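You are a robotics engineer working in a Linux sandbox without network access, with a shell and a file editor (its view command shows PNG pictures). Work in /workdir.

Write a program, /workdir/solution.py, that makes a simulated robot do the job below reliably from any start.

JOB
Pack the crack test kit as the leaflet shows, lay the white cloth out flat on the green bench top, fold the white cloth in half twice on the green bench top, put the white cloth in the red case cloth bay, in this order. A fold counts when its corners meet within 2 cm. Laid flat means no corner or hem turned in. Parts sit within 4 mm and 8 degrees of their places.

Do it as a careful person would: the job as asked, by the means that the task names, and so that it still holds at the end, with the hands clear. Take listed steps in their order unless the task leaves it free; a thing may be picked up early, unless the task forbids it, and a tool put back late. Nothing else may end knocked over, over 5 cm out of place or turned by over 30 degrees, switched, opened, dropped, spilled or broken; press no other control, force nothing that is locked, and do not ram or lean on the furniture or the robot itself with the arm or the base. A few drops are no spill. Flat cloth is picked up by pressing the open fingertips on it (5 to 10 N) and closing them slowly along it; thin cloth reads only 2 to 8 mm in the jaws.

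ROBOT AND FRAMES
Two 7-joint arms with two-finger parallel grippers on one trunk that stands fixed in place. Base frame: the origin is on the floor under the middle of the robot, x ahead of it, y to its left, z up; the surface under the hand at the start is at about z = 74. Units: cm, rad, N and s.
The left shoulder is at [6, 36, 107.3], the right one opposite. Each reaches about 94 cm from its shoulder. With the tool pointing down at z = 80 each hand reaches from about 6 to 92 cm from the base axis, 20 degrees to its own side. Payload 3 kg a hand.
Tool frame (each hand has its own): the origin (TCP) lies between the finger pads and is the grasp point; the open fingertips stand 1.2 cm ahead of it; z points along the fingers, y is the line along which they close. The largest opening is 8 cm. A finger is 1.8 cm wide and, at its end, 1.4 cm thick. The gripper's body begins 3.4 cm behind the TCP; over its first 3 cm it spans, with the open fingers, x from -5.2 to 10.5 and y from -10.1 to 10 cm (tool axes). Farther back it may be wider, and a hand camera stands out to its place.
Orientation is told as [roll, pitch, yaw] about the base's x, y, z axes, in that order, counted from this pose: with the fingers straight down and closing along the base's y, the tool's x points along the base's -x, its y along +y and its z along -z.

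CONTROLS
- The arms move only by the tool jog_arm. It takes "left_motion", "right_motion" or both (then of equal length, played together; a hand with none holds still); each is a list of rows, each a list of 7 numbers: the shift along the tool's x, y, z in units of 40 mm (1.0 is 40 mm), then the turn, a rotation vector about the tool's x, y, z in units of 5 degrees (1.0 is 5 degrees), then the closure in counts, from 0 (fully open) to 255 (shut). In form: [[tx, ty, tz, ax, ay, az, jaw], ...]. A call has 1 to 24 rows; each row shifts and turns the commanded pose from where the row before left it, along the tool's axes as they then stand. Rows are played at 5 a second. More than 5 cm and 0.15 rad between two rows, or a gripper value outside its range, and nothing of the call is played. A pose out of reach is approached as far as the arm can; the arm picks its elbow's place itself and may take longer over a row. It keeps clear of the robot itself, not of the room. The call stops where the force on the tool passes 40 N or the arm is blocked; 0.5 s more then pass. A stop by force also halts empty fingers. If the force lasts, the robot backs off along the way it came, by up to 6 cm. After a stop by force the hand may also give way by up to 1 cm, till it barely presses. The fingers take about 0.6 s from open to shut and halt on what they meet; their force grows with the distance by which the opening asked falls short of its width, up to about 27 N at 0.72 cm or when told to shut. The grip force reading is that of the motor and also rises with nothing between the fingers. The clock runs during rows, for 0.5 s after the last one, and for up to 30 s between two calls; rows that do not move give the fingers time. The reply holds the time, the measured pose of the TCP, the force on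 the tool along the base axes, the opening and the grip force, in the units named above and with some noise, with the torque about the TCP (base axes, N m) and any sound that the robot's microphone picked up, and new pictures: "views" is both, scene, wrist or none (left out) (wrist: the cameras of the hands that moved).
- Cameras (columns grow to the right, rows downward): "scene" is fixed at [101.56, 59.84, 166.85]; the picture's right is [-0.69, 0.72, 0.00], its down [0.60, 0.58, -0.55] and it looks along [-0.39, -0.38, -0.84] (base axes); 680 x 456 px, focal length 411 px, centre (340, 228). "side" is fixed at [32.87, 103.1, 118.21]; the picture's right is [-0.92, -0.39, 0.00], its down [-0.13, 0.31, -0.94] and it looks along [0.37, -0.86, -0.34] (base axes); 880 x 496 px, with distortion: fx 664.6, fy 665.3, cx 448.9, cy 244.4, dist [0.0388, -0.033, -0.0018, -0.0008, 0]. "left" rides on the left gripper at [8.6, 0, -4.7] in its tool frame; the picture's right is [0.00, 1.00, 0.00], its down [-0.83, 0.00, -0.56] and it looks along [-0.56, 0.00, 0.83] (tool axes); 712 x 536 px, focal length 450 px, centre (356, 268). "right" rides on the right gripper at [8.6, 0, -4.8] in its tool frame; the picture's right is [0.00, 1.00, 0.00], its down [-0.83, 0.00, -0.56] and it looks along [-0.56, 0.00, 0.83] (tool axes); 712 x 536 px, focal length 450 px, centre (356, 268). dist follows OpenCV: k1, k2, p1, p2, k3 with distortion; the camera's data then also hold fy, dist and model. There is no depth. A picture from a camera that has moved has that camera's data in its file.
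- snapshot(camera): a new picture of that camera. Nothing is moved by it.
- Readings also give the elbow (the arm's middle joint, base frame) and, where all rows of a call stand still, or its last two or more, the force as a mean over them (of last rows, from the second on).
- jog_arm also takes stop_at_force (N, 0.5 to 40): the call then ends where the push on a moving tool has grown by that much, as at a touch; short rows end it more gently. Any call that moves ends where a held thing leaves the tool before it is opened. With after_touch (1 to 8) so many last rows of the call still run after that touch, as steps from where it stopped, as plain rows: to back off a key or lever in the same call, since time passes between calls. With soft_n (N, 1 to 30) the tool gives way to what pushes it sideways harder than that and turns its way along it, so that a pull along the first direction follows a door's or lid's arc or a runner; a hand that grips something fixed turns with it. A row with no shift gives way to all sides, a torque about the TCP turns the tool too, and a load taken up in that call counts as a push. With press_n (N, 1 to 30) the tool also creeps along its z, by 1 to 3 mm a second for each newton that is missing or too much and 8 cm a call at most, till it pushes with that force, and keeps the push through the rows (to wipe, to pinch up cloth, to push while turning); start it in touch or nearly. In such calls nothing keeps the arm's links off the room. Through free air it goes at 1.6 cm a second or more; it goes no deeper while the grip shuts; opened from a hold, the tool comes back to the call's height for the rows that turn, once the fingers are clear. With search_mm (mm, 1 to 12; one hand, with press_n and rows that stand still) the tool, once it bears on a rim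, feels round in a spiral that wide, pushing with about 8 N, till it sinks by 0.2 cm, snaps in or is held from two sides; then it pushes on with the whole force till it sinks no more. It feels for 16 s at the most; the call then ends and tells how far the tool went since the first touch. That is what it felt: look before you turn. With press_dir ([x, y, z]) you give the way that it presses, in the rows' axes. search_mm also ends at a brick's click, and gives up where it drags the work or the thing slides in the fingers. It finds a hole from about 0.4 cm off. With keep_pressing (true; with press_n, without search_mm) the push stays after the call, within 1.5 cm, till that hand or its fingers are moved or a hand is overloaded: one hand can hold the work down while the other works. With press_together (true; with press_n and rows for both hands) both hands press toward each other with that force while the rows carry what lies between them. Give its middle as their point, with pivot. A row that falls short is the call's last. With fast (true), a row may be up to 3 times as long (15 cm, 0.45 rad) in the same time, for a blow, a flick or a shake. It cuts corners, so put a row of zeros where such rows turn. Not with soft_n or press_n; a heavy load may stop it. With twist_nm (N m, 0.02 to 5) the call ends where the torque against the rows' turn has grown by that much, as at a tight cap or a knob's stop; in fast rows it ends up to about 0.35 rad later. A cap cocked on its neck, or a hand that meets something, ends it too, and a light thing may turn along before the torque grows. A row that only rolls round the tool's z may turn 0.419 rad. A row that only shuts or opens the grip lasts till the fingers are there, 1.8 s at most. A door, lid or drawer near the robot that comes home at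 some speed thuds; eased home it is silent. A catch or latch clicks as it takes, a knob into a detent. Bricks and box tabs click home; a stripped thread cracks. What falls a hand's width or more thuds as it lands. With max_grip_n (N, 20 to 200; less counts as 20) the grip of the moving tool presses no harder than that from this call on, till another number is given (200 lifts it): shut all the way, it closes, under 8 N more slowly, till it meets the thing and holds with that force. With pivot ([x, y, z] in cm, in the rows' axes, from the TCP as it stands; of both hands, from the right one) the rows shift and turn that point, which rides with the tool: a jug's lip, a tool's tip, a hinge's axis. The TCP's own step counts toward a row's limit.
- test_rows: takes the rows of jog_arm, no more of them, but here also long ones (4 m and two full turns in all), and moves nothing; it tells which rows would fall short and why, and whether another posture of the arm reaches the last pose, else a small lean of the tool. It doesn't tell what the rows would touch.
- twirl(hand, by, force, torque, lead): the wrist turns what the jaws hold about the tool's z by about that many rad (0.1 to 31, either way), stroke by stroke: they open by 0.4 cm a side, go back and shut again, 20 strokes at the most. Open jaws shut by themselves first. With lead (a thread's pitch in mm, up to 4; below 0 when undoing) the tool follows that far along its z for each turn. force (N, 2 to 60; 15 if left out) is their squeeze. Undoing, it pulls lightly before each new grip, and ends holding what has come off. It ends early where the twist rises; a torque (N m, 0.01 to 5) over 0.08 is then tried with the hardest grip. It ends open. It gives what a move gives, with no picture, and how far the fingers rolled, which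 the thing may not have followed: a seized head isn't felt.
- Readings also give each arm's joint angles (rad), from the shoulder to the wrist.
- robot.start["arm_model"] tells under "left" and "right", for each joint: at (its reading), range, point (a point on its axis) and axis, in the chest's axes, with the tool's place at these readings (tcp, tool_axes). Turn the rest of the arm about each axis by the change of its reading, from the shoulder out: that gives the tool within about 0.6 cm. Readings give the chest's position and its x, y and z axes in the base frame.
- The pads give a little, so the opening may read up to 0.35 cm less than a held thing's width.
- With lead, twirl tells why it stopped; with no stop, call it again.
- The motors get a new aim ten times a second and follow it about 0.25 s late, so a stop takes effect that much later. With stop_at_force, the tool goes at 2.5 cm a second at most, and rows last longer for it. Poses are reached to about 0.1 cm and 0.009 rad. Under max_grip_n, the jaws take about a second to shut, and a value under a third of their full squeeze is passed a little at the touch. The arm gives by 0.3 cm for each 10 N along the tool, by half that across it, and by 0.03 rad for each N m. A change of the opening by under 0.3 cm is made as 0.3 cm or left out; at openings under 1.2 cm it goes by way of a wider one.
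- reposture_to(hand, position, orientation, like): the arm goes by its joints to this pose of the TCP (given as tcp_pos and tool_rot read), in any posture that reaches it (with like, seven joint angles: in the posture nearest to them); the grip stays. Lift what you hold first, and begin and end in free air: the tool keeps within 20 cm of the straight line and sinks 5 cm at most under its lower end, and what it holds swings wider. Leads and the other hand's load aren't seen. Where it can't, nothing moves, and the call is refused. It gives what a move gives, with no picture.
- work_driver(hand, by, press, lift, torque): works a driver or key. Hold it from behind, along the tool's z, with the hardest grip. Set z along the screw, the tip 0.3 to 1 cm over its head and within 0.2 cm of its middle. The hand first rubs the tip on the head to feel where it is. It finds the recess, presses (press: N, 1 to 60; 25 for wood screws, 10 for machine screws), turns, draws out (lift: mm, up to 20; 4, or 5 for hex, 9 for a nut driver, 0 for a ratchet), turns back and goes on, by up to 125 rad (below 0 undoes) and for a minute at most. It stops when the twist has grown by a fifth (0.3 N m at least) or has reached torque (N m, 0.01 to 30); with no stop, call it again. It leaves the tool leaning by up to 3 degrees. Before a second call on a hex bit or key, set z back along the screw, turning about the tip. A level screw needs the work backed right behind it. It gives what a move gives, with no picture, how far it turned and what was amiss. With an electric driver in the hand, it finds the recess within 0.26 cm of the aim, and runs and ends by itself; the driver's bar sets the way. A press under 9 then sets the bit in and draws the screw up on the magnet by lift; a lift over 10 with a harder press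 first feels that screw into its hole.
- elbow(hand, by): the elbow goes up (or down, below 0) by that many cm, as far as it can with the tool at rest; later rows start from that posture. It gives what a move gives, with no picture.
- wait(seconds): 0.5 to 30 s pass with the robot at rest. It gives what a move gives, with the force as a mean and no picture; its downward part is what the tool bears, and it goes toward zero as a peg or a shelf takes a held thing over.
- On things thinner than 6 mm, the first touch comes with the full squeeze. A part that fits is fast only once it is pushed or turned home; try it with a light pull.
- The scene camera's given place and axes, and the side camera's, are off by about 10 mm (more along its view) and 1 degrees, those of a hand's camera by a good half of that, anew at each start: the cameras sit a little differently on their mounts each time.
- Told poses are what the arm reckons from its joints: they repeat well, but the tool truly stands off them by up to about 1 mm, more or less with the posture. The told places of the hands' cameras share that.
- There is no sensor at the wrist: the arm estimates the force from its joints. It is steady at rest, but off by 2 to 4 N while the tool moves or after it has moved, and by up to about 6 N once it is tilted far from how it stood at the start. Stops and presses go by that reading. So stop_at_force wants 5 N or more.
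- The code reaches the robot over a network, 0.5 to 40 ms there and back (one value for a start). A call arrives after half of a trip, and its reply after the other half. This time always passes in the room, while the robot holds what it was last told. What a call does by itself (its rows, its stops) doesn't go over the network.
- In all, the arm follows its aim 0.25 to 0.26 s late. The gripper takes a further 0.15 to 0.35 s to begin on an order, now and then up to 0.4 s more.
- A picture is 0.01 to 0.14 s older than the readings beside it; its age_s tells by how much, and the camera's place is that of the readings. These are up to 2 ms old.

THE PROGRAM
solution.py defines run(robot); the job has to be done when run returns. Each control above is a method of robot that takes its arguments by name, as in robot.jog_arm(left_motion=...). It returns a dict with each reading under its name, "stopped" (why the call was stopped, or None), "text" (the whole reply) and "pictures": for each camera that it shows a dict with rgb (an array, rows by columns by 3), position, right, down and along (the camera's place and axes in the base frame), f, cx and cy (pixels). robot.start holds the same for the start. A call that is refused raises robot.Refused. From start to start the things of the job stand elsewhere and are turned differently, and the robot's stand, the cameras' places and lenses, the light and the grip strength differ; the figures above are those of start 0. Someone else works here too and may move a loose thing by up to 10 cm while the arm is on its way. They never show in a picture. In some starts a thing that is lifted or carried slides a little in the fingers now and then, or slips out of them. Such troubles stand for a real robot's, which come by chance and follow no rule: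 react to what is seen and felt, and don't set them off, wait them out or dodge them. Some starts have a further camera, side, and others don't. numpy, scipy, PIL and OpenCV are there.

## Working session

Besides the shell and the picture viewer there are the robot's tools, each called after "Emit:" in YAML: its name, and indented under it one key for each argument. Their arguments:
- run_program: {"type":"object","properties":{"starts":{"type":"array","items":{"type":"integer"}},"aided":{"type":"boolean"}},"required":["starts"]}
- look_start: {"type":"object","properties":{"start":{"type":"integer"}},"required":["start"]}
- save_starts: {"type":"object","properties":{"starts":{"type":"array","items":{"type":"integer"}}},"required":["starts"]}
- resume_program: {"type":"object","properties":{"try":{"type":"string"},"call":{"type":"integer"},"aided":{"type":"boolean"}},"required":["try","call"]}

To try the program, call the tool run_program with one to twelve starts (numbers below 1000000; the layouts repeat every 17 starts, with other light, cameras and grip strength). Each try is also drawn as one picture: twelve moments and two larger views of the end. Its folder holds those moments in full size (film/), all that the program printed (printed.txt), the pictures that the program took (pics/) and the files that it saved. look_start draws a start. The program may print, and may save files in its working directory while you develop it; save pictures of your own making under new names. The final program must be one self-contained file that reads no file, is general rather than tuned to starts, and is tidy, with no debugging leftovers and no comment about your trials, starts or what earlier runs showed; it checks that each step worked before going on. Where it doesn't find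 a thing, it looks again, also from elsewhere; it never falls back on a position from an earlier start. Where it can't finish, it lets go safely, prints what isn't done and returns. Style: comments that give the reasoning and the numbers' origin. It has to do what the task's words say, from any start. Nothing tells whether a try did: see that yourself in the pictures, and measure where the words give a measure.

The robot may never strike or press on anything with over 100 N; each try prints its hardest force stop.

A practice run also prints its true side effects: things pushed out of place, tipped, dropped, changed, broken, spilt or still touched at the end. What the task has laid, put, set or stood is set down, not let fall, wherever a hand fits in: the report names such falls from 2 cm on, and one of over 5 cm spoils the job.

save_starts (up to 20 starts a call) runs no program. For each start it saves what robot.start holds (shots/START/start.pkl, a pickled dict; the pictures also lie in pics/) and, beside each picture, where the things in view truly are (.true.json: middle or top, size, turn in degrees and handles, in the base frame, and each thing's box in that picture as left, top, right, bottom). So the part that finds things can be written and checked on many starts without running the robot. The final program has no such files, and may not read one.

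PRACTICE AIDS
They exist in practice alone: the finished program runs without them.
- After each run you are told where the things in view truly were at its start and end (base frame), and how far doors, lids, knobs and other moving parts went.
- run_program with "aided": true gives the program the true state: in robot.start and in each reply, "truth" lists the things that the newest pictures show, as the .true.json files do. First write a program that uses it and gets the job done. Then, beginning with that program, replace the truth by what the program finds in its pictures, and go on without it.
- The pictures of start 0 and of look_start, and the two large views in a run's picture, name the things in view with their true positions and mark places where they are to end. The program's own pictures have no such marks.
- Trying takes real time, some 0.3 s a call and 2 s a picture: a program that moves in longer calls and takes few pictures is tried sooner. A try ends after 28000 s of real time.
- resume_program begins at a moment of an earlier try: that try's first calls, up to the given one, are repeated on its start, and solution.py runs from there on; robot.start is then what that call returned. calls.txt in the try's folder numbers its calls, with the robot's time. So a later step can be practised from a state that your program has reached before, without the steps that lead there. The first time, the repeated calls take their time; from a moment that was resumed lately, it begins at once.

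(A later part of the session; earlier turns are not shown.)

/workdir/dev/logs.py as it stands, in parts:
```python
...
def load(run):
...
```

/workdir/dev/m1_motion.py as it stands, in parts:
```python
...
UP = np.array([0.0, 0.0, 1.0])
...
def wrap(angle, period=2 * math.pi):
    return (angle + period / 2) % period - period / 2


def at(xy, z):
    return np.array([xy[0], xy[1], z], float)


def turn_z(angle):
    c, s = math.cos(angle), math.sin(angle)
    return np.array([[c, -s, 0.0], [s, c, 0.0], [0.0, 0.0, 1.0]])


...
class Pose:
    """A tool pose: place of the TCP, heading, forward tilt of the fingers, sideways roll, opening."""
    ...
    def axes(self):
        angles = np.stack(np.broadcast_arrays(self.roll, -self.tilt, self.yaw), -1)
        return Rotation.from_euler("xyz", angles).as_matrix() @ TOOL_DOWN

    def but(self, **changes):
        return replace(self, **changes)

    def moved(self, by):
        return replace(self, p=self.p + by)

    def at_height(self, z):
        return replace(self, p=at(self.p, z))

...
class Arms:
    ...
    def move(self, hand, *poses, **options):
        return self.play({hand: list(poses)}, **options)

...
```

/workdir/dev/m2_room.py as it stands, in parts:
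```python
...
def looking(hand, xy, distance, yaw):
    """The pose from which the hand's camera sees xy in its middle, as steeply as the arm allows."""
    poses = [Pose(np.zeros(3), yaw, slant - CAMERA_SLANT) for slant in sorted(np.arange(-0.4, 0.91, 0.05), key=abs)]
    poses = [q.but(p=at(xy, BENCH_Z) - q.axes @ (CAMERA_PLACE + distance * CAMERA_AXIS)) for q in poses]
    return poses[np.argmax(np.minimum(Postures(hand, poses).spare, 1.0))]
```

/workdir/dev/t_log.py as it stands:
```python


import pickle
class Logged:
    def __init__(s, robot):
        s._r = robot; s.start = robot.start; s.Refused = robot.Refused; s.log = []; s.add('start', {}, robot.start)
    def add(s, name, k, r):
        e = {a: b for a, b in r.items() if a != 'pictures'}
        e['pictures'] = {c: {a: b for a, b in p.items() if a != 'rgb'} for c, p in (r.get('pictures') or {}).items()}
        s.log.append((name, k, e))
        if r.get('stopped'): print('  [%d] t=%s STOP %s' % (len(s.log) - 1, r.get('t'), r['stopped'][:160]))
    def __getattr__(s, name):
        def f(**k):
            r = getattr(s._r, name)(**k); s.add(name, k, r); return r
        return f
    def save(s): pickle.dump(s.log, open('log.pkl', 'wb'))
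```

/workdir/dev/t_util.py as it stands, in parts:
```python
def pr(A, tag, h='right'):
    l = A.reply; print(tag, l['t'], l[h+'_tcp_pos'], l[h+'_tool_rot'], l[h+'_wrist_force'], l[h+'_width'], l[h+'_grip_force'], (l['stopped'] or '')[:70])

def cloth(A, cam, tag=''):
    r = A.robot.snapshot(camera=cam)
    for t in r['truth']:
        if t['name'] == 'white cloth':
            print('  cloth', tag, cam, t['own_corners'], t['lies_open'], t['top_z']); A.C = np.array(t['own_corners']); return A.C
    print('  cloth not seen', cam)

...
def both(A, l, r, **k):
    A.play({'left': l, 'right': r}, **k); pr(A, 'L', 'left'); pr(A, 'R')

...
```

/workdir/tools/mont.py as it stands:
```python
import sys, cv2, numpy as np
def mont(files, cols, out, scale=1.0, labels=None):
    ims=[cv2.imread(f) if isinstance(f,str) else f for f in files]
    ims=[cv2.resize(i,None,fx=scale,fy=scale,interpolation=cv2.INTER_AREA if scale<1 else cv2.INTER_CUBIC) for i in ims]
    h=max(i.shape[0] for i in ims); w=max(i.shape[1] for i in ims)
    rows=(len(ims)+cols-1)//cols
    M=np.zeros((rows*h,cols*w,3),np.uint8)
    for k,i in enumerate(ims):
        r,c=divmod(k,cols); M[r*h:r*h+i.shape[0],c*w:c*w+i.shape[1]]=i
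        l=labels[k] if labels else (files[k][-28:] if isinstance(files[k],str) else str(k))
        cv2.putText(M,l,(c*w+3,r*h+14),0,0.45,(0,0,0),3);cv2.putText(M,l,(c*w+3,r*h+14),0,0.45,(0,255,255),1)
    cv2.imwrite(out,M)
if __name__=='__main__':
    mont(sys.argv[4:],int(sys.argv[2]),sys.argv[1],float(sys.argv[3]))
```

```bash
cd /workdir && python tools/mont.py view/a.png 2 0.9 runs/011_start1/pics/003_right.png runs/011_start1/pics/022_right.png runs/010_start2/pics/132_right.png runs/010_start2/pics/125_side.png
```

```text
(no output)
```

View /workdir/view/a.png

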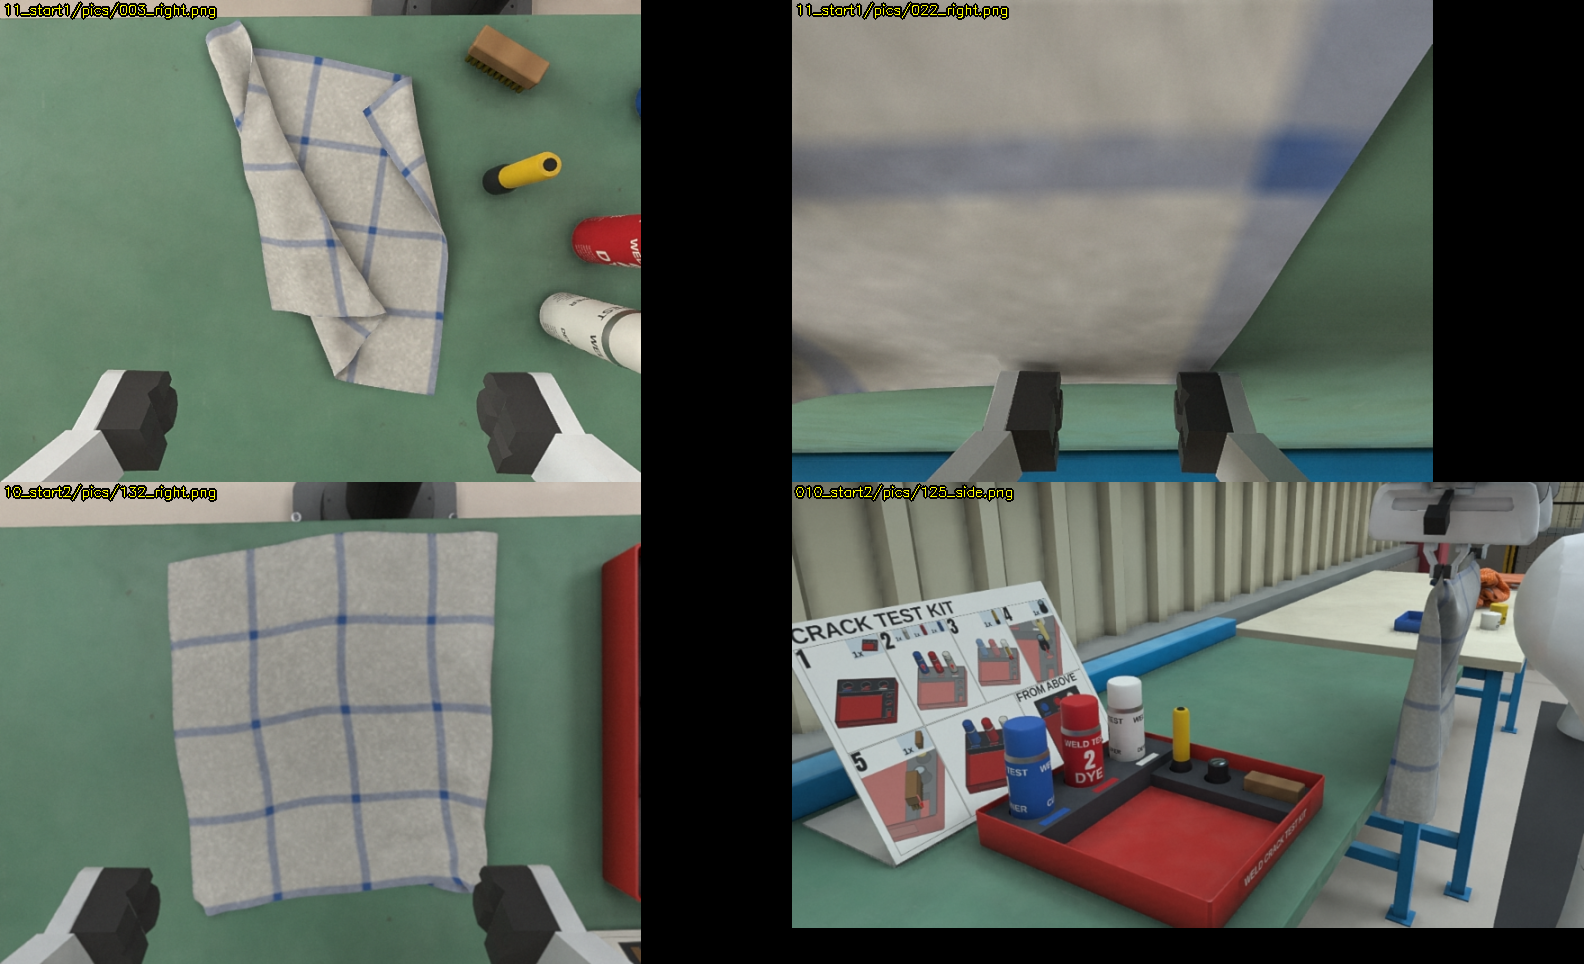

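```bash
cd /workdir && cat > /tmp/lay.py <<'E'
import json,glob,numpy as np
for s in range(17):
    T={}
    for f in sorted(glob.glob(f'shots/{s}/pics/*.true.json')):
        j=json.load(open(f)); j=j if isinstance(j,list) else j.get('things',j)
        for t in j: T[t['name']]=t
    c=np.array(T['red case']['centre'][:2]); C=np.array(T['white cloth']['own_corners'])[:,:2]; L=np.array(T['test kit leaflet']['centre'][:2])
    D=C[3]; far=np.array([c[0]-20.5+38,c[1]-22])
    print(s,c,'leaf',(L-c).round(0),'A',(C[0]-c).round(0),'B',(C[1]-c).round(0),'C',(C[2]-c).round(0),'D',(D-c).round(0),'DL %.0f DR %.0f farL %.0f'%(np.linalg.norm(D-[6,36]),np.linalg.norm(D-[6,-36]),np.linalg.norm(far-[6,36])))
print(T['white cloth'])
E
python /tmp/lay.py
```

```text
Traceback (most recent call last):
  File "/tmp/lay.py", line 7, in <module>
    c=np.array(T['red case']['centre'][:2]); C=np.array(T['white cloth']['own_corners'])[:,:2]; L=np.array(T['test kit leaflet']['centre'][:2])
                                                                                                           ~^^^^^^^^^^^^^^^^^^^^
KeyError: 'test kit leaflet'
```

```bash
cd /workdir && sed -i "s/L=np.array(T\['test kit leaflet'\]\['centre'\]\[:2\])/L=np.array(T.get('test kit leaflet',T['red case'])['centre'][:2])/" /tmp/lay.py && python /tmp/lay.py
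```

```text
0 [60.5 35. ] leaf [0. 0.] A [ -7. -55.] B [-13. -72.] C [ 18. -58.] D [ 22. -38.] DL 85 DR 83 farL 76
1 [55.5 25. ] leaf [29.  9.] A [-10. -56.] B [-21. -71.] C [ 12. -67.] D [ 22. -48.] DL 93 DR 73 farL 75
2 [55.5 30. ] leaf [31.  3.] A [ -7. -53.] B [-15. -68.] C [ 18. -60.] D [ 25. -40.] DL 87 DR 79 farL 73
3 [50.5 20. ] leaf [28.  8.] A [-10. -54.] B [-18. -70.] C [ 14. -61.] D [ 21. -41.] DL 87 DR 68 farL 73
4 [55.5 30. ] leaf [31.  0.] A [ -4. -57.] B [-14. -71.] C [ 19. -67.] D [ 29. -48.] DL 96 DR 80 farL 73
5 [55.5 35. ] leaf [30. -1.] A [ -7. -60.] B [-17. -74.] C [ 16. -70.] D [ 26. -50.] DL 91 DR 78 farL 71
6 [60.5 35. ] leaf [31.  6.] A [-10. -63.] B [-15. -80.] C [ 15. -65.] D [ 18. -44.] DL 85 DR 77 farL 76
7 [55.5 25. ] leaf [28.  8.] A [ -6. -62.] B [-10. -79.] C [ 20. -63.] D [ 22. -42.] DL 89 DR 74 farL 75
8 [65.5 35. ] leaf [0. 0.] A [-12. -56.] B [-19. -71.] C [ 13. -62.] D [ 19. -41.] DL 89 DR 84 farL 80
9 [60.5 35. ] leaf [0. 0.] A [-10. -61.] B [-17. -77.] C [ 15. -67.] D [ 21. -46.] DL 89 DR 79 farL 76
10 [50.5 25. ] leaf [30. 11.] A [ -3. -55.] B [-16. -67.] C [ 18. -70.] D [ 31. -53.] DL 99 DR 76 farL 70
11 [60.5 20. ] leaf [30.  5.] A [ -6. -54.] B [-16. -69.] C [ 17. -63.] D [ 26. -44.] DL 100 DR 81 farL 81
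12 [60.5 35. ] leaf [0. 0.] A [-10. -56.] B [-20. -70.] C [ 13. -67.] D [ 23. -48.] DL 92 DR 81 farL 76
13 [50.5 20. ] leaf [29.  7.] A [-11. -56.] B [-19. -72.] C [ 13. -62.] D [ 20. -42.] DL 87 DR 66 farL 73
14 [45.5 35. ] leaf [29. 10.] A [ -6. -57.] B [-13. -72.] C [ 19. -62.] D [ 25. -42.] DL 77 DR 71 farL 61
15 [55.5 40. ] leaf [0. 0.] A [ -7. -56.] B [-14. -72.] C [ 18. -63.] D [ 24. -42.] DL 83 DR 81 farL 69
16 [60.5 30. ] leaf [30.  9.] A [ -8. -58.] B [-17. -73.] C [ 16. -67.] D [ 24. -47.] DL 95 DR 81 farL 77
{'name': 'white cloth', 'centre': [63.9, -31.1, 74.6], 'corners': [[84.8, -17.4, 74.1], [48.7, -23.2, 74.7], [46.4, -46.5, 75.4], [83.8, -28.3, 74.7]], 'top_z': 76.4, 'own_corners': [[52.7, -28.3, 74.2], [43.5, -43.4, 74.1], [76.5, -37.0, 74.1], [84.8, -17.4, 74.1]], 'lies_open': 0.54, 'box': [494, 152, 685, 275]}
```

```bash
cd /workdir && cat >> dev/t_util.py <<'E'


def nip(A, h, g, press=7):
    """pinch at pose g (gap = opening), from above"""
    A.move(h, g.at_height(max(80, min(A.aim[h].p[2], 92))), g.at_height(77.5)); A.move(h, g.at_height(75.6), step=.7)
    g = A.aim[h]; ws = [g.gap] * 3 + list(np.linspace(g.gap - .35, 1.2, 7)) + [0] * 5
    A.move(h, *[g.but(gap=w, p=g.p + [0.004 * (i % 2), 0, 0]) for i, w in enumerate(ws)], press_n=press); pr(A, 'nip', h)

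def yaw_for(close, near):
    """yaw whose closing axis is along the vector close, nearest to near"""
    return near + wrap(math.atan2(close[1], close[0]) - H - near, math.pi)

def survey(A, xy, tag, h='right', d=50):
    A.move(h, A.aim[h].at_height(max(A.aim[h].p[2], 90)), looking(h, xy, d, 0.0)); return cloth(A, h, tag)
E
cat > dev/t1.py <<'E'

def run(robot):
    robot = Logged(robot)
    try: go(Arms(robot))
    finally: robot.save()

def go(A):
    c = np.array([55.5, 30]); xn = c[0] - 20.5
    A.move('left', A.aim['left'].at_height(105), Pose(np.array([42., 22, 105]), -.8))
    a, b, C, D = survey(A, c + [4, -55], 'start')[:, :2]
    t = math.atan2(*(D - b)[::-1]) - math.atan2(28.1, 39.8); R = turn_z(t)[:2, :2]
    g = Pose(at(D + R @ [-15, -2.5], 77), yaw_for(R @ [1, 0], H), gap=7)
    A.move('right', g.at_height(95), g); A.move('right', g.at_height(75.7), step=.7); g = A.aim['right']
    to = np.array([-6., 12, 0])
    A.move('right', g, g, g, g.moved(to), step=1, press_n=6); pr(A, 'drag')
    a, b, C, D = survey(A, c + [0, -45], 'dragged')[:, :2]
    l = Pose(at(D + R @ [-2, -2], 77), yaw_for(R @ [1, 1], -.8), gap=3)
    e = R @ [-.958, -.288]; r = Pose(at(C + 2.4 * e + 1.1 * np.array([e[1], -e[0]]), 77), yaw_for(e, H), gap=3)
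    A.move('right', r.at_height(92)); nip(A, 'right', r)
    A.move('left', l.at_height(100)); nip(A, 'left', l)
    l, r = A.aim['left'], A.aim['right']
    both(A, [l.at_height(79)], [r.at_height(79)], step=2); cloth(A, 'left', 'up'); cloth(A, 'right', 'up')
    yl = c[1] - 28; ym = yl - 16.5
    L = lambda x, z, w: l.but(p=np.array([x, ym + w / 2, z]), yaw=-.785); Rr = lambda x, z, w: r.but(p=np.array([x, ym - w / 2, z]), yaw=H)
    both(A, [L(58, 100, 24), L(48, 114, 29)], [Rr(58, 100, 24), Rr(48, 114, 29)], step=3); cloth(A, 'side', 'lifted')
    both(A, [L(xn - 4, 114, 29)], [Rr(xn - 4, 114, 29)], step=3)
    both(A, [L(xn - 4, 114, 37)], [Rr(xn - 4, 114, 37)], step=.4, stop_at_force=6); cloth(A, 'side', 'stretched')
    w = A.aim['left'].p[1] - A.aim['right'].p[1] - .8; print('w', w)
    way = [(xn - 4, 114), (xn - 4, 105), (xn + 11, 103), (xn + 37.5, 77)]
    both(A, [L(x, z, w) for x, z in way], [Rr(x, z, w) for x, z in way], step=2); cloth(A, 'side', 'laid')
    both(A, [A.aim['left'].but(gap=3)] * 3, [A.aim['right'].but(gap=3)] * 3)
    both(A, [A.aim['left'].at_height(100), Pose(np.array([42., 22, 105]), -.8)], [A.aim['right'].at_height(100), A.aim['right'].at_height(101)])
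    survey(A, (xn + 20, ym), 'flat')
E
cat dev/m1_motion.py dev/m2_room.py dev/t_log.py dev/t_util.py dev/t1.py > solution.py
```

```text
(no output)
```

Emit:
resume_program:
  try: "005_start2"
  call: 79
  aided: true

```text
start 2: the program ran to its end; ended at 208 s after 31 calls; force stops 0; side effects: none; picture: runs/013_start2/film.png
truly, at the start (base frame, cm): blue cleaner can middle [62.7, -0.9, 81.5], turned 39.0 degrees; red dye can middle [53.6, 5.8, 81.5], turned -50.0 degrees; white developer can middle [44.2, 0.7, 81.5], turned -156.0 degrees; inspection torch middle [71.4, 9.2, 79.6], turned 99.0 degrees; stand magnifier middle [55.2, -7.4, 76.3], turned -77.0 degrees; brass block brush middle [42.8, -10.8, 76.0], turned -20.0 degrees; white cloth middle [60.1, -25.0, 74.6], its own corners [[48.9, -22.8, 74.2], [40.4, -38.3, 74.1], [73.2, -30.1, 74.1], [80.2, -10.2, 74.1]], 54% lying open; green bench top top [65.5, 0.0, 74.0], turned -90.0 degrees; red case cloth bay top [50.9, 33.8, 74.4], turned -90.0 degrees; red case middle [55.5, 30.0, 76.4], turned -90.0 degrees; test kit leaflet middle [86.1, 32.7, 87.3], turned -89.0 degrees
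truly, at the end (base frame, cm): blue cleaner can middle [67.4, 40.4, 81.9], turned 62.0 degrees; red dye can middle [67.4, 30.9, 81.9], turned -28.0 degrees; white developer can middle [67.4, 21.4, 81.9], turned -134.0 degrees; inspection torch middle [59.6, 18.5, 80.0], turned 122.0 degrees; stand magnifier middle [53.3, 18.7, 76.7], turned -54.0 degrees; brass block brush middle [44.7, 18.7, 76.4], turned -90.0 degrees; white cloth middle [49.6, 1.7, 74.3], its own corners [[39.9, -0.8, 74.4], [32.2, 3.6, 65.1], [42.2, 1.1, 74.4], [74.4, 4.0, 74.1]], 50% lying open; green bench top top [65.5, 0.0, 74.0], turned -90.0 degrees; red case cloth bay top [50.9, 33.9, 74.4], turned -90.0 degrees; red case middle [55.5, 30.0, 76.4], turned -90.0 degrees
.3, 74.1], [73.2, -30.1, 74.1], [80.2, -10.2, 74.1]] 0.54 76.4
drag 146.1 [59.17, -0.57, 75.46] [0.004, 0.004, 1.576] [0.5, -0.7, 6.3] 6.99 0.1 
  cloth dragged right [[43.7, -11.8, 74.2], [39.8, -30.3, 74.1], [70.4, -17.3, 74.1], [73.5, 3.7, 74.1]] 0.56 76.5
nip 165.5 [67.87, -16.95, 75.42] [-0.002, 0.003, 1.864] [-1.5, -0.3, 6.8] 0.27 3.3 
nip 180.2 [71.48, 1.48, 75.34] [-0.003, -0.005, -0.787] [0.3, -1.2, 6.1] 0.27 4.2 
L 181.3 [71.45, 1.48, 78.71] [-0.003, -0.003, -0.789] [0.4, -1.3, 1.3] 0.27 4.1 
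R 181.3 [67.78, -16.92, 78.46] [0.0, 0.004, 1.864] [-1.3, -1.8, 1.1] 0.25 4.1 
  cloth up left [[44.3, -11.2, 74.2], [40.3, -29.9, 74.2], [69.8, -16.3, 76.8], [72.9, 2.0, 75.6]] 0.55 78.9
  cloth up right [[44.3, -11.2, 74.2], [40.3, -29.9, 74.2], [69.7, -16.3, 76.7], [72.9, 2.0, 75.6]] 0.55 78.9
L 184.9 [48.09, 0.22, 114.03] [0.0, -0.003, -0.787] [-0.6, -0.1, 1.1] 0.27 4.8 
R 184.9 [47.95, -29.06, 113.91] [-0.004, -0.002, 1.571] [-0.1, -0.1, -1.0] 0.25 3.4 
  cloth lifted side [[42.8, 0.5, 78.8], [48.4, -33.0, 79.8], [49.8, -28.0, 112.0], [49.6, 0.6, 111.0]] 0.18 113.8
L 187.4 [31.15, 0.29, 114.06] [-0.002, -0.002, -0.787] [-0.9, -0.7, -0.6] 0.27 3.5 
R 187.4 [31.09, -29.03, 113.97] [-0.002, -0.002, 1.571] [-0.6, -0.7, 0.4] 0.25 3.5 
  [23] t=190.0 STOP stopped in row 10 (right hand): the held thing left the tool; the commanded pose is now the measured one
L 190.0 [31.0, 3.94, 113.97] [-0.002, -0.002, -0.787] [-0.7, -0.7, -0.7] 0.27 4.5 stopped in row 10 (right hand): the held thing left the tool; the comm
R 190.0 [31.05, -33.07, 114.0] [-0.002, -0.002, 1.571] [-0.2, 0.3, 0.5] 0.1 0.0 stopped in row 10 (right hand): the held thing left the tool; the comm
  cloth stretched side [[30.6, 17.6, 81.6], [30.6, 21.2, 67.2], [34.8, 6.0, 80.6], [32.9, 4.6, 111.4]] 0.13 113.8
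w 36.125800000000005
L 198.4 [72.63, 3.29, 77.0] [-0.003, 0.0, -0.789] [-0.9, -1.7, 1.3] 0.27 3.9 
R 198.4 [72.47, -32.49, 77.13] [0.0, -0.002, 1.57] [-1.2, 0.8, 0.8] 0.1 0.1 
  cloth laid side [[39.9, -0.8, 74.4], [31.7, 3.6, 65.2], [42.2, 1.1, 74.4], [74.2, 3.9, 74.2]] 0.5 77.8
L 199.9 [72.6, 3.35, 76.97] [-0.003, 0.0, -0.789] [-0.3, -1.5, 1.0] 2.96 0.0 
R 199.9 [72.51, -32.56, 77.06] [0.0, -0.002, 1.57] [-0.3, -0.8, 0.6] 2.98 0.0 
L 204.4 [42.16, 22.26, 104.93] [-0.002, 0.0, -0.804] [-1.2, -0.2, 1.6] 7.96 0.1 
R 204.4 [72.48, -32.63, 100.97] [0.0, -0.002, 1.57] [0.7, -2.3, 1.5] 2.98 0.0 
  cloth flat right [[39.9, -0.8, 74.4], [32.2, 3.6, 65.1], [42.2, 1.1, 74.4], [74.4, 4.0, 74.1]] 0.5 77.4
```

```bash
cd /workdir && ls runs/011_start1 runs/013_start2; cat runs/011_start1/printed.txt | cut -c1-200; head -30 runs/011_start1/calls.txt | cut -c1-260; python - <<'E'
import sys; sys.path.insert(0,'dev')
import pickle
L=pickle.load(open('runs/013_start2/log.pkl','rb'))
for i,(n,k,e) in enumerate(L):
    if 'press_n' in k:
        print(i,e['t'],[round(r[6]) for r in k.get('right_motion',k.get('left_motion'))]); print(e['text'][:900])
E
```

```text
runs/011_start1:
calls.txt
film
film.png
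pics
printed.txt
solution.py

runs/013_start2:
calls.txt
film
film.png
log.pkl
pics
printed.txt
solution.py
wall 07:35:44
  cloth  right [[45.0, -31.4, 74.2], [34.5, -45.6, 74.1], [67.9, -41.7, 74.1], [77.8, -23.0, 74.1]] 0.54 76.4
above 9.7 [65.39, -41.02, 75.61] [-0.002, 0.0, 1.73] [-0.4, 0.3, -1.3] 3.04 0.0 
pressed 10.8 [65.43, -41.05, 75.38] [-0.002, 0.0, 1.731] [-2.1, 1.6, 8.8] 3.04 0.4 
[0.03, 0.19, 0.14]
closed 13.2 [65.44, -41.04, 75.38] [-0.003, 0.002, 1.731] [0.1, -0.5, 6.4] 0.16 31.7 
up 14.3 [65.3, -41.05, 77.94] [0.0, 0.0, 1.731] [0.4, 0.6, -2.5] 0.16 31.6 
up 15.2 [65.32, -41.07, 77.94] [0.0, 0.0, 1.731] [0.4, 0.6, -2.3] 0.16 31.7 
  cloth  right [[45.0, -31.4, 74.2], [34.7, -45.7, 74.2], [66.5, -41.9, 75.6], [77.8, -23.0, 74.1]] 0.53 77.9
maxgrip 0
  cloth  scene [[45.0, -31.4, 74.2], [34.7, -45.7, 74.1], [67.4, -42.3, 75.0], [77.8, -23.1, 74.1]] 0.54 76.9
above 25.0 [75.62, -25.2, 75.62] [0.002, -0.398, -0.132] [-0.9, 0.6, 3.1] 2.96 0.1 
pressed 26.1 [75.64, -25.2, 75.61] [0.002, -0.4, -0.132] [-0.4, 1.0, 6.0] 2.96 0.0 
[0.03, 0.13, 0.0]
closed 28.7 [75.72, -25.22, 75.61] [0.003, -0.408, -0.137] [-0.2, -0.2, 7.8] 0.18 32.0 
up 29.8 [75.62, -25.23, 78.12] [-0.003, -0.4, -0.134] [-0.6, -0.5, -1.8] 0.16 31.4 
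up 30.7 [75.63, -25.23, 78.12] [-0.003, -0.401, -0.134] [-0.5, -0.5, -1.8] 0.16 31.6 
  cloth  right [[45.4, -30.6, 74.2], [34.9, -45.3, 74.2], [68.7, -42.0, 74.5], [76.7, -23.9, 76.3]] 0.53 76.9
  cloth  right [[45.4, -30.6, 74.2], [34.9, -45.3, 74.1], [68.6, -42.0, 74.7], [77.8, -22.9, 74.1]] 0.54 76.6
wall 07:37:21 96.46531915664673
1 2.0 s jog_arm
2 3.9 s jog_arm
3 4.0 s snapshot
4 8.5 s jog_arm
5 9.7 s jog_arm
6 10.8 s jog_arm
7 10.8 s snapshot
8 13.2 s jog_arm
9 14.3 s jog_arm
10 15.2 s jog_arm
11 15.2 s snapshot
12 16.4 s jog_arm
13 17.5 s jog_arm
14 19.3 s jog_arm
15 19.3 s snapshot
16 23.9 s jog_arm
17 25.0 s jog_arm
18 26.1 s jog_arm
19 26.1 s snapshot
20 28.7 s jog_arm
21 29.8 s jog_arm
22 30.7 s jog_arm
23 30.8 s snapshot
24 31.9 s jog_arm
25 33.0 s jog_arm
26 34.8 s jog_arm
27 36.9 s jog_arm
28 36.9 s snapshot
6 146.1 [32, 32, 32, 32, 32, 32, 32, 32, 32, 32, 32, 32, 32, 32, 32, 32, 32]
t: 146.1
left_tcp_pos: [42.03, 22.03, 104.97]
left_tool_rot: [-0.005, -0.003, -0.799]
left_wrist_force: [0.4, -0.3, 0.5]
left_moment: [0.0, 0.1, 0.23]
left_width: 8.0
left_grip_force: 0.0
left_joint angles: [1.232, -0.679, -0.801, 2.58, -0.515, 1.127, -0.007]
left_elbow: [6.5, 52.49, 135.5]
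right_tcp_pos: [59.17, -0.57, 75.46]
right_tool_rot: [0.004, 0.004, 1.576]
right_wrist_force: [0.5, -0.7, 6.3]
right_moment: [0.02, 0.18, -0.25]
right_width: 6.99
right_grip_force: 0.1
right_joint angles: [0.353, 0.787, 0.237, 1.81, -0.309, 0.586, -0.792]
right_elbow: [31.6, -24.52, 123.91]
right joints allow a turn about the tool's z of: [3.665, -3.316]
chest position: [0.0, -0.01, 107.3]
chest axes: [[1.0, 0.0, 0.0001], [0.0, 1.0, 0.0], [-0.0001, 0.0, 1.0]]
12 165.5 [159, 159, 159, 171, 178, 186, 194, 201, 209, 217, 255, 255, 255, 255, 255]
t: 165.5
left_tcp_pos: [42.02, 22.04, 104.97]
left_tool_rot: [-0.005, -0.003, -0.799]
left_wrist_force: [0.4, 0.3, 0.6]
left_mean force: [0.42, 0.29, 0.68]
left_moment: [-0.02, 0.18, 0.13]
left_width: 8.0
left_grip_force: 0.1
left_joint angles: [1.23, -0.679, -0.801, 2.58, -0.515, 1.127, -0.009]
left_elbow: [6.4, 52.51, 135.51]
right_tcp_pos: [67.87, -16.95, 75.42]
right_tool_rot: [-0.002, 0.003, 1.864]
right_wrist_force: [-1.5, -0.3, 6.8]
right_mean force: [-1.41, -0.58, 6.8]
right_moment: [0.21, -0.03, -0.13]
right_width: 0.27
right_grip_force: 3.3
right_joint angles: [0.089, 0.801, 0.216, 1.777, -0.286, 0.592, -1.384]
right_elbow: [34.0, -31.69, 123.48]
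right joints allow a turn about the tool's z of: [4.189, -2.618]
chest position: [0.0, -0.01, 107.3]
chest axes: [[1.0, 0.0, 0.0001], [0.0, 1.0, 0.0], [-0.0001, 0.0, 1.0]]
16 180.2 [159, 159, 159, 171, 178, 186, 194, 201, 209, 217, 255, 255, 255, 255, 255]
t: 180.2
left_tcp_pos: [71.48, 1.48, 75.34]
left_tool_rot: [-0.003, -0.005, -0.787]
left_wrist_force: [0.3, -1.2, 6.1]
left_mean force: [-0.18, -1.06, 6.6]
left_moment: [0.1, 0.19, 0.15]
left_width: 0.27
left_grip_force: 4.2
left_joint angles: [0.866, 1.145, -0.553, 1.248, 0.649, 0.92, -0.6]
left_elbow: [29.79, 14.71, 114.01]
right_tcp_pos: [67.85, -16.93, 75.42]
right_tool_rot: [-0.004, 0.005, 1.864]
right_wrist_force: [-0.6, -1.0, 8.2]
right_mean force: [-0.78, -1.09, 8.41]
right_moment: [0.05, 0.19, -0.14]
right_width: 0.27
right_grip_force: 3.0
right_joint angles: [0.089, 0.801, 0.216, 1.778, -0.288, 0.592, -1.382]
right_elbow: [34.0, -31.69, 123.48]
left joints allow a turn about the tool's z of: [3.491, 0.0]
chest position: [-0.02, -0.01, 107.3]
chest axes: [[1.0, 0.0, 0.0003], [0.0, 1.0, 0.0], [-0.0003, 0.0, 1.0]]
```

```bash
cd /workdir && sed -n '/^def run/,$p' runs/011_start1/solution.py; grep -n "def pinch3\|def try" -A14 runs/011_start1/solution.py | head -40; sed -n 9,18p runs/013_start2/calls.txt;  python tools/mont.py view/a.png 3 0.7 $(ls runs/013_start2/pics/*.png | head -6)
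```

```text
def run(robot):
    t0 = time.time(); print('wall', time.strftime('%H:%M:%S'))
    A = Arms(robot); h = 'right'
    T = {t['name']: t for t in robot.start['truth']}
    c = np.array(T['white cloth']['own_corners'])[:, :2]
    A.move('left', Pose(np.array([40., 35, 108])))
    A.move(h, A.aim[h].at_height(106), over(c.mean(0) + [3, 0], 46)); c = cloth(A, h)[:, :2]
    th = wrap(math.atan2(*(c[3] - c[1])[::-1]) - math.atan2(28.1, 39.8)); R = turn_z(th)[:2, :2]
    def test(xy, yaw, tilt, gap, **k):
        g = Pose(at(xy, 76), yaw, tilt, gap=gap); ax = g.axes
        z = 74 + 1.4 * math.cos(tilt) + .9 * abs(math.sin(tilt)); g = g.moved(-at(ax[:2, 2] * 1.3, 0))
        A.move(h, g.at_height(97), g.at_height(z + 2)); A.move(h, g.at_height(z + .2), step=.7); pr(A, 'above'); g = A.aim[h]
        pd = [float(v) for v in ax.T @ -UP]
        A.move(h, g, g, g, press_n=7, press_dir=pd); pr(A, 'pressed'); print(A.reply['right_moment']); robot.snapshot(camera=h); g = A.aim[h]
        A.move(h, *[g.but(gap=w) for w in np.arange(gap - .5, 1.2, -.5)], *[g.but(gap=0)] * 3, press_n=7, press_dir=pd, **k); pr(A, 'closed')
        A.move(h, A.aim[h].moved(UP * 3), step=1); pr(A, 'up'); A.move(h, A.aim[h], A.aim[h]); pr(A, 'up'); cloth(A, h)
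        A.move(h, A.aim[h].at_height(z + .3), step=1); A.set_gap(h, gap); A.move(h, A.aim[h].at_height(97))
    e, n = R @ [-.958, -.288], R @ [-.288, .958]
    test(c[2] + 2.4 * e + 1.1 * n, math.atan2(*e[::-1]) % (2 * math.pi) - H, 0, 3, **({'max_grip_n': 30} if int(c[0, 0] * 10) % 2 else {}))
    print('maxgrip', int(c[0, 0] * 10) % 2)
    c = cloth(A, 'scene'); c = A.C[:, :2]
    test(c[3] + R @ [-1.3, -2.4], th, .4, 3)
    A.move(h, over(c.mean(0) + [3, 0], 46)); cloth(A, h)
    print('wall', time.strftime('%H:%M:%S'), time.time() - t0)
9 14.8 s snapshot
10 19.1 s jog_arm
11 20.2 s jog_arm
12 21.3 s jog_arm
13 21.3 s snapshot
14 25.3 s jog_arm
15 25.3 s snapshot
16 26.6 s jog_arm
17 28.2 s jog_arm
18 32.8 s jog_arm
```

View /workdir/view/a.png

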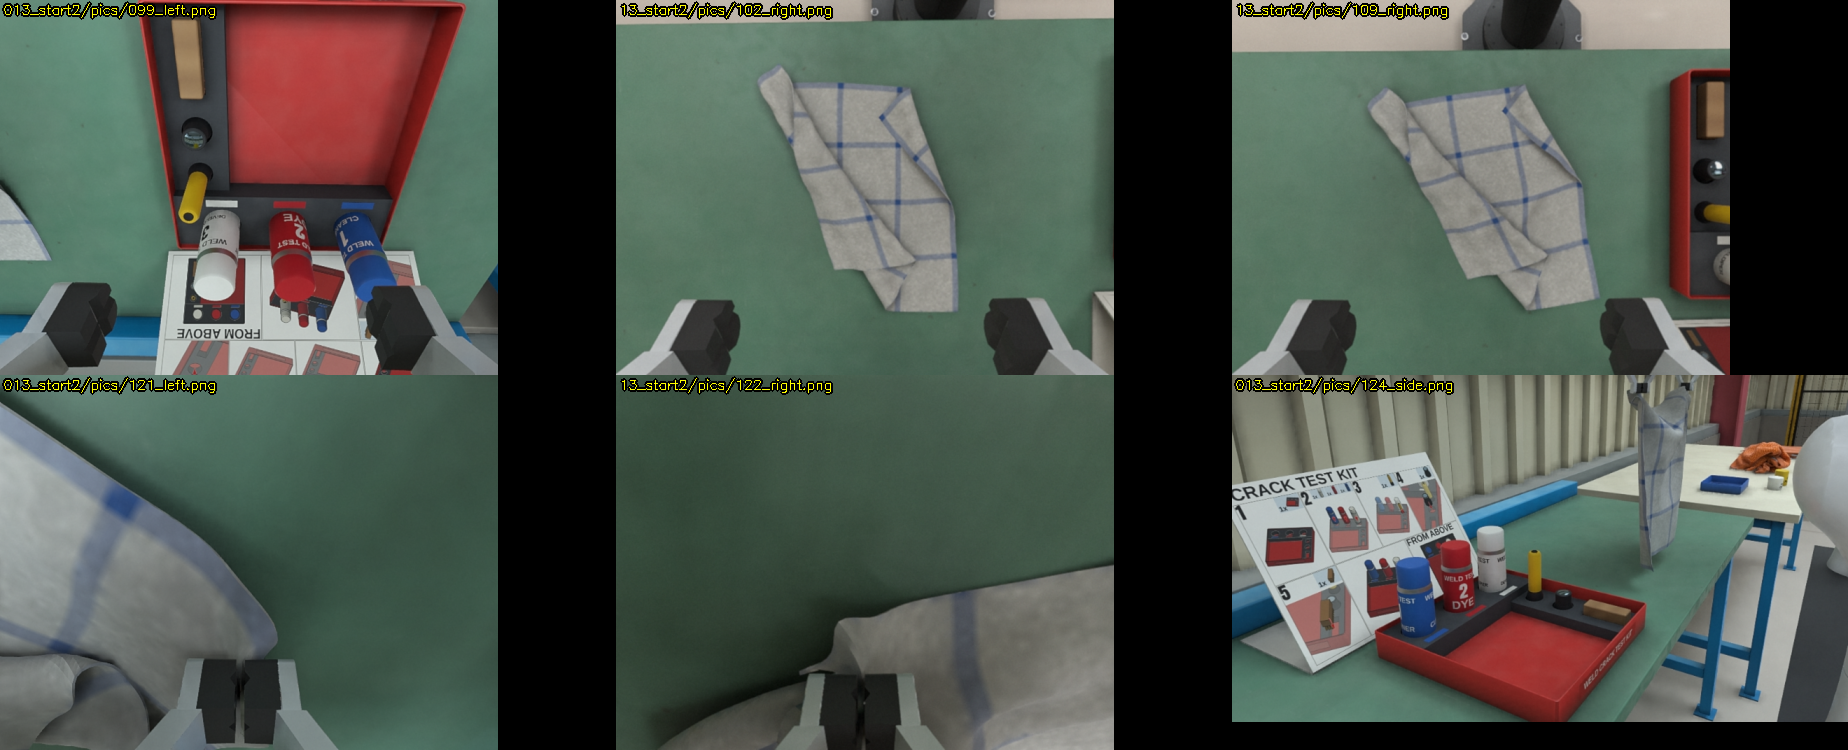

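```bash
cd /workdir && python - <<'E'
s=open('dev/t_util.py').read()
a=s.index("    g = A.aim[h]; ws = [g.gap] * 3 + list(np.linspace(g.gap - .35, 1.2, 7))"); b=s.index("def yaw_for")
s=s[:a]+"""    g = A.aim[h]
    A.move(h, g, g, g, *[g.but(gap=w) for w in np.arange(g.gap - .5, 1.3, -.5)], *[g.but(gap=0)] * 3, press_n=press, press_dir=[float(v) for v in g.axes.T @ -UP]); pr(A, 'nip', h)

"""+s[b:]
open('dev/t_util.py','w').write(s)
E
cat dev/m1_motion.py dev/m2_room.py dev/t_log.py dev/t_util.py dev/t1.py > solution.py
```

```text
(no output)
```

Emit:
resume_program:
  try: "005_start2"
  call: 79
  aided: true

```text
start 2: the program ran to its end; ended at 200 s after 31 calls; force stops 0; side effects: none; picture: runs/014_start2/film.png
truly, at the start (base frame, cm): blue cleaner can middle [62.7, -0.9, 81.5], turned 39.0 degrees; red dye can middle [53.6, 5.8, 81.5], turned -50.0 degrees; white developer can middle [44.2, 0.7, 81.5], turned -156.0 degrees; inspection torch middle [71.4, 9.2, 79.6], turned 99.0 degrees; stand magnifier middle [55.2, -7.4, 76.3], turned -77.0 degrees; brass block brush middle [42.8, -10.8, 76.0], turned -20.0 degrees; white cloth middle [60.1, -25.0, 74.6], its own corners [[48.9, -22.8, 74.2], [40.4, -38.3, 74.1], [73.2, -30.1, 74.1], [80.2, -10.2, 74.1]], 54% lying open; green bench top top [65.5, 0.0, 74.0], turned -90.0 degrees; red case cloth bay top [50.9, 33.8, 74.4], turned -90.0 degrees; red case middle [55.5, 30.0, 76.4], turned -90.0 degrees; test kit leaflet middle [86.1, 32.7, 87.3], turned -89.0 degrees
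truly, at the end (base frame, cm): blue cleaner can middle [67.4, 40.4, 81.9], turned 62.0 degrees; red dye can middle [67.4, 30.9, 81.9], turned -28.0 degrees; white developer can middle [67.4, 21.4, 81.9], turned -134.0 degrees; inspection torch middle [59.6, 18.5, 80.0], turned 122.0 degrees; stand magnifier middle [53.3, 18.7, 76.7], turned -54.0 degrees; brass block brush middle [44.7, 18.7, 76.4], turned -90.0 degrees; white cloth middle [57.8, -15.0, 74.1], its own corners [[38.9, 3.2, 74.1], [39.4, -33.7, 74.1], [75.8, -32.8, 75.1], [75.6, 3.6, 74.1]], 98% lying open; green bench top top [65.5, 0.0, 74.0], turned -90.0 degrees; red case cloth bay top [50.9, 33.9, 74.4], turned -90.0 degrees; red case middle [55.5, 30.0, 76.4], turned -90.0 degrees
4
drag 146.1 [59.23, -0.58, 75.47] [0.004, -0.002, 1.569] [0.2, -1.3, 6.2] 6.99 0.0 
  cloth dragged right [[43.7, -11.8, 74.2], [39.5, -30.1, 74.1], [70.2, -17.7, 74.1], [73.6, 3.1, 74.1]] 0.56 76.5
nip 164.3 [67.71, -17.39, 75.42] [-0.004, -0.002, 1.864] [-0.7, -1.6, 7.1] 0.55 1.7 
nip 173.7 [71.55, 0.87, 75.32] [0.0, 0.0, -0.789] [-0.3, -1.0, 7.0] 0.23 19.5 
L 174.6 [71.53, 0.98, 78.55] [-0.002, 0.004, -0.789] [0.8, -0.8, 0.6] 0.23 19.0 
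R 174.6 [67.66, -17.32, 78.45] [0.003, 0.001, 1.864] [-0.5, -1.0, -0.4] 0.21 20.2 
  cloth up left [[44.0, -11.3, 74.2], [39.8, -29.8, 74.2], [69.5, -17.7, 76.6], [73.0, 1.5, 75.6]] 0.55 79.0
  cloth up right [[44.0, -11.3, 74.3], [39.8, -29.8, 74.2], [69.4, -17.7, 76.6], [73.0, 1.5, 75.6]] 0.55 79.0
L 178.2 [48.12, 0.13, 114.06] [-0.002, 0.002, -0.789] [-0.6, -0.1, 1.1] 0.23 18.7 
R 178.2 [47.92, -29.05, 113.89] [0.0, 0.0, 1.572] [0.1, -0.9, 0.7] 0.21 19.8 
  cloth lifted side [[43.4, 0.6, 78.8], [42.1, -33.4, 81.9], [49.5, -30.0, 112.0], [49.7, 0.7, 111.1]] 0.21 114.5
L 180.0 [31.19, 0.14, 114.09] [-0.002, 0.002, -0.787] [0.4, -1.7, -0.2] 0.23 18.5 
R 180.0 [31.01, -29.12, 113.89] [0.0, 0.0, 1.572] [-0.5, -0.8, 1.0] 0.21 19.8 
  [23] t=182.1 STOP stopped in row 8 (right hand): the force on the tool changed by as much as was asked; the commanded pose now lies on the row's line, as far along as the tool go
L 182.1 [30.94, 2.47, 114.15] [-0.003, -0.002, -0.789] [-0.4, -4.9, 0.6] 0.23 18.7 stopped in row 8 (right hand): the force on the tool changed by as muc
R 182.1 [31.01, -31.42, 113.93] [0.0, -0.002, 1.571] [-1.3, 2.2, 1.3] 0.21 19.8 stopped in row 8 (right hand): the force on the tool changed by as muc
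  cloth stretched side [[28.9, 1.2, 78.8], [31.6, -33.4, 79.5], [32.7, -32.1, 111.8], [32.6, 2.9, 111.2]] 0.11 113.9
w 33.096000000000004
L 189.8 [72.43, 1.86, 76.92] [-0.004, 0.0, -0.787] [-0.9, -0.5, 0.6] 0.23 18.5 
R 189.8 [72.41, -31.13, 76.96] [-0.002, 0.0, 1.571] [0.0, 0.5, 0.0] 0.21 19.6 
  cloth laid side [[38.8, 3.2, 74.1], [39.4, -33.7, 74.1], [74.1, -32.0, 75.0], [74.1, 2.4, 74.1]] 0.95 76.7
L 191.4 [72.43, 1.85, 76.9] [-0.004, 0.0, -0.789] [-1.0, 0.0, 0.0] 3.02 0.2 
R 191.4 [72.4, -31.13, 76.95] [-0.002, 0.0, 1.572] [0.6, 0.6, 0.4] 3.0 0.1 
L 195.9 [42.13, 22.04, 104.86] [-0.005, 0.002, -0.803] [-1.1, -0.6, 0.8] 8.0 0.1 
R 195.9 [72.44, -31.25, 100.92] [-0.002, 0.0, 1.572] [-0.4, 0.2, 0.3] 3.0 0.1 
  cloth flat right [[38.9, 3.2, 74.1], [39.4, -33.7, 74.1], [75.8, -32.8, 75.1], [75.6, 3.6, 74.1]] 0.98 75.1
```

```bash
cd /workdir; tail -22 runs/014_start2/calls.txt | tr '\n' ';';  python tools/mont.py view/a.png 3 0.7 $(ls runs/014_start2/pics/*.png | tail -6)
```

```text
89 155.8 s jog_arm;90 156.9 s jog_arm;91 164.3 s jog_arm;92 166.9 s jog_arm;93 168.8 s jog_arm;94 170.2 s jog_arm;95 173.7 s jog_arm;96 174.6 s jog_arm;97 174.6 s snapshot;98 174.7 s snapshot;99 178.2 s jog_arm;100 178.2 s snapshot;101 180.0 s jog_arm;102 182.1 s jog_arm;103 182.2 s snapshot;104 187.5 s jog_arm;105 189.8 s jog_arm;106 189.8 s snapshot;107 191.4 s jog_arm;108 195.9 s jog_arm;109 199.9 s jog_arm;110 200.0 s snapshot;
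```

View /workdir/view/a.png

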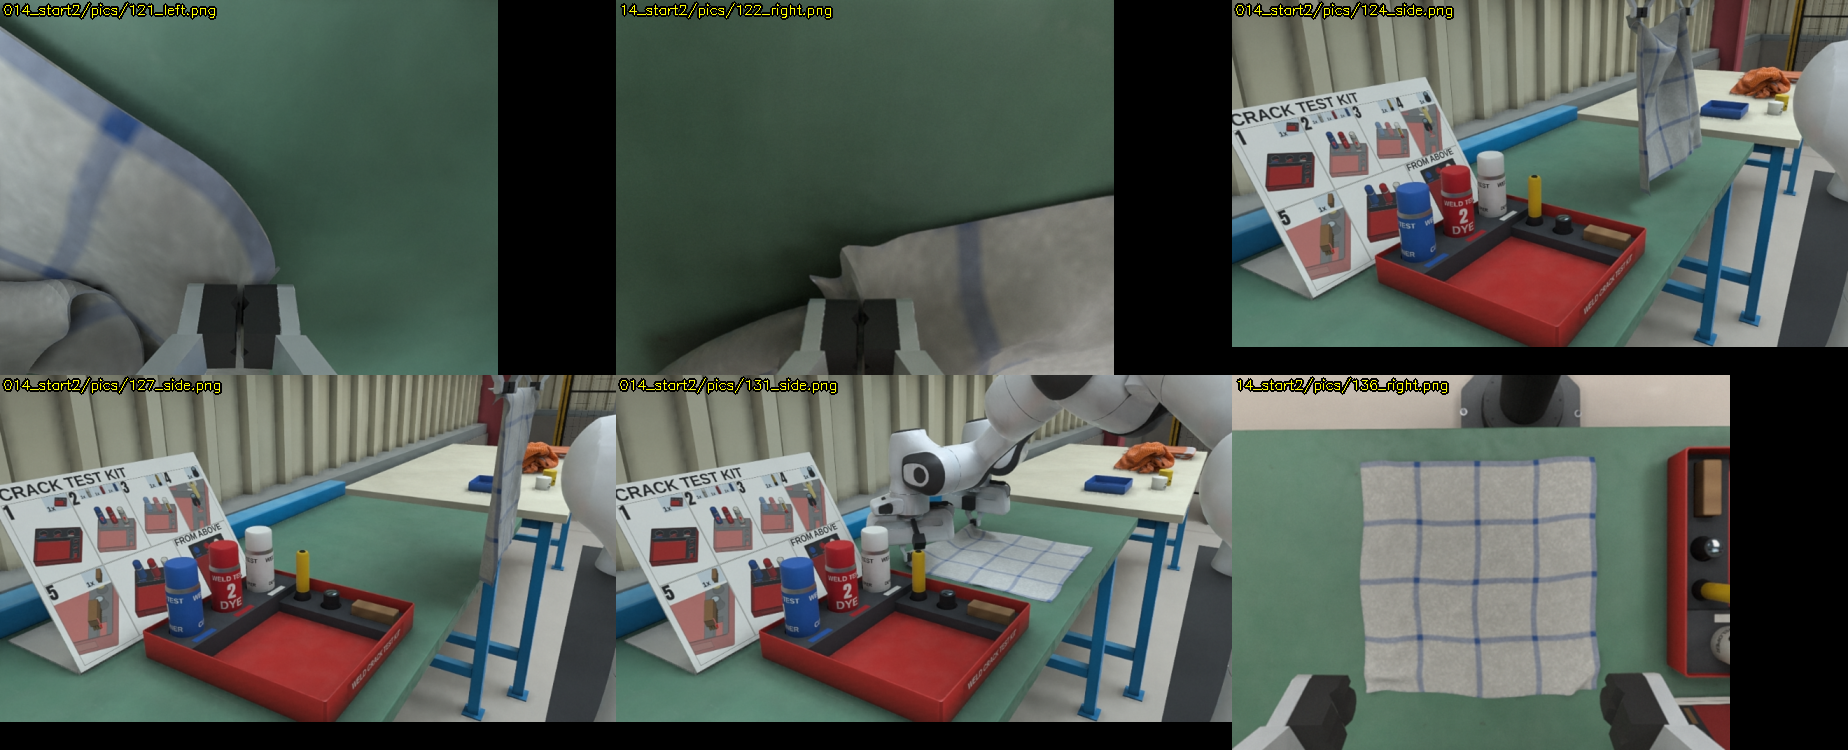

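```bash
cd /workdir && python - <<'E'
import cv2
im=cv2.imread('runs/014_start2/pics/136_right.png')
cv2.imwrite('view/a.png',cv2.resize(im[90:480,150:560],None,fx=2.5,fy=2.5,interpolation=cv2.INTER_CUBIC))
E
```

```text
(no output)
```

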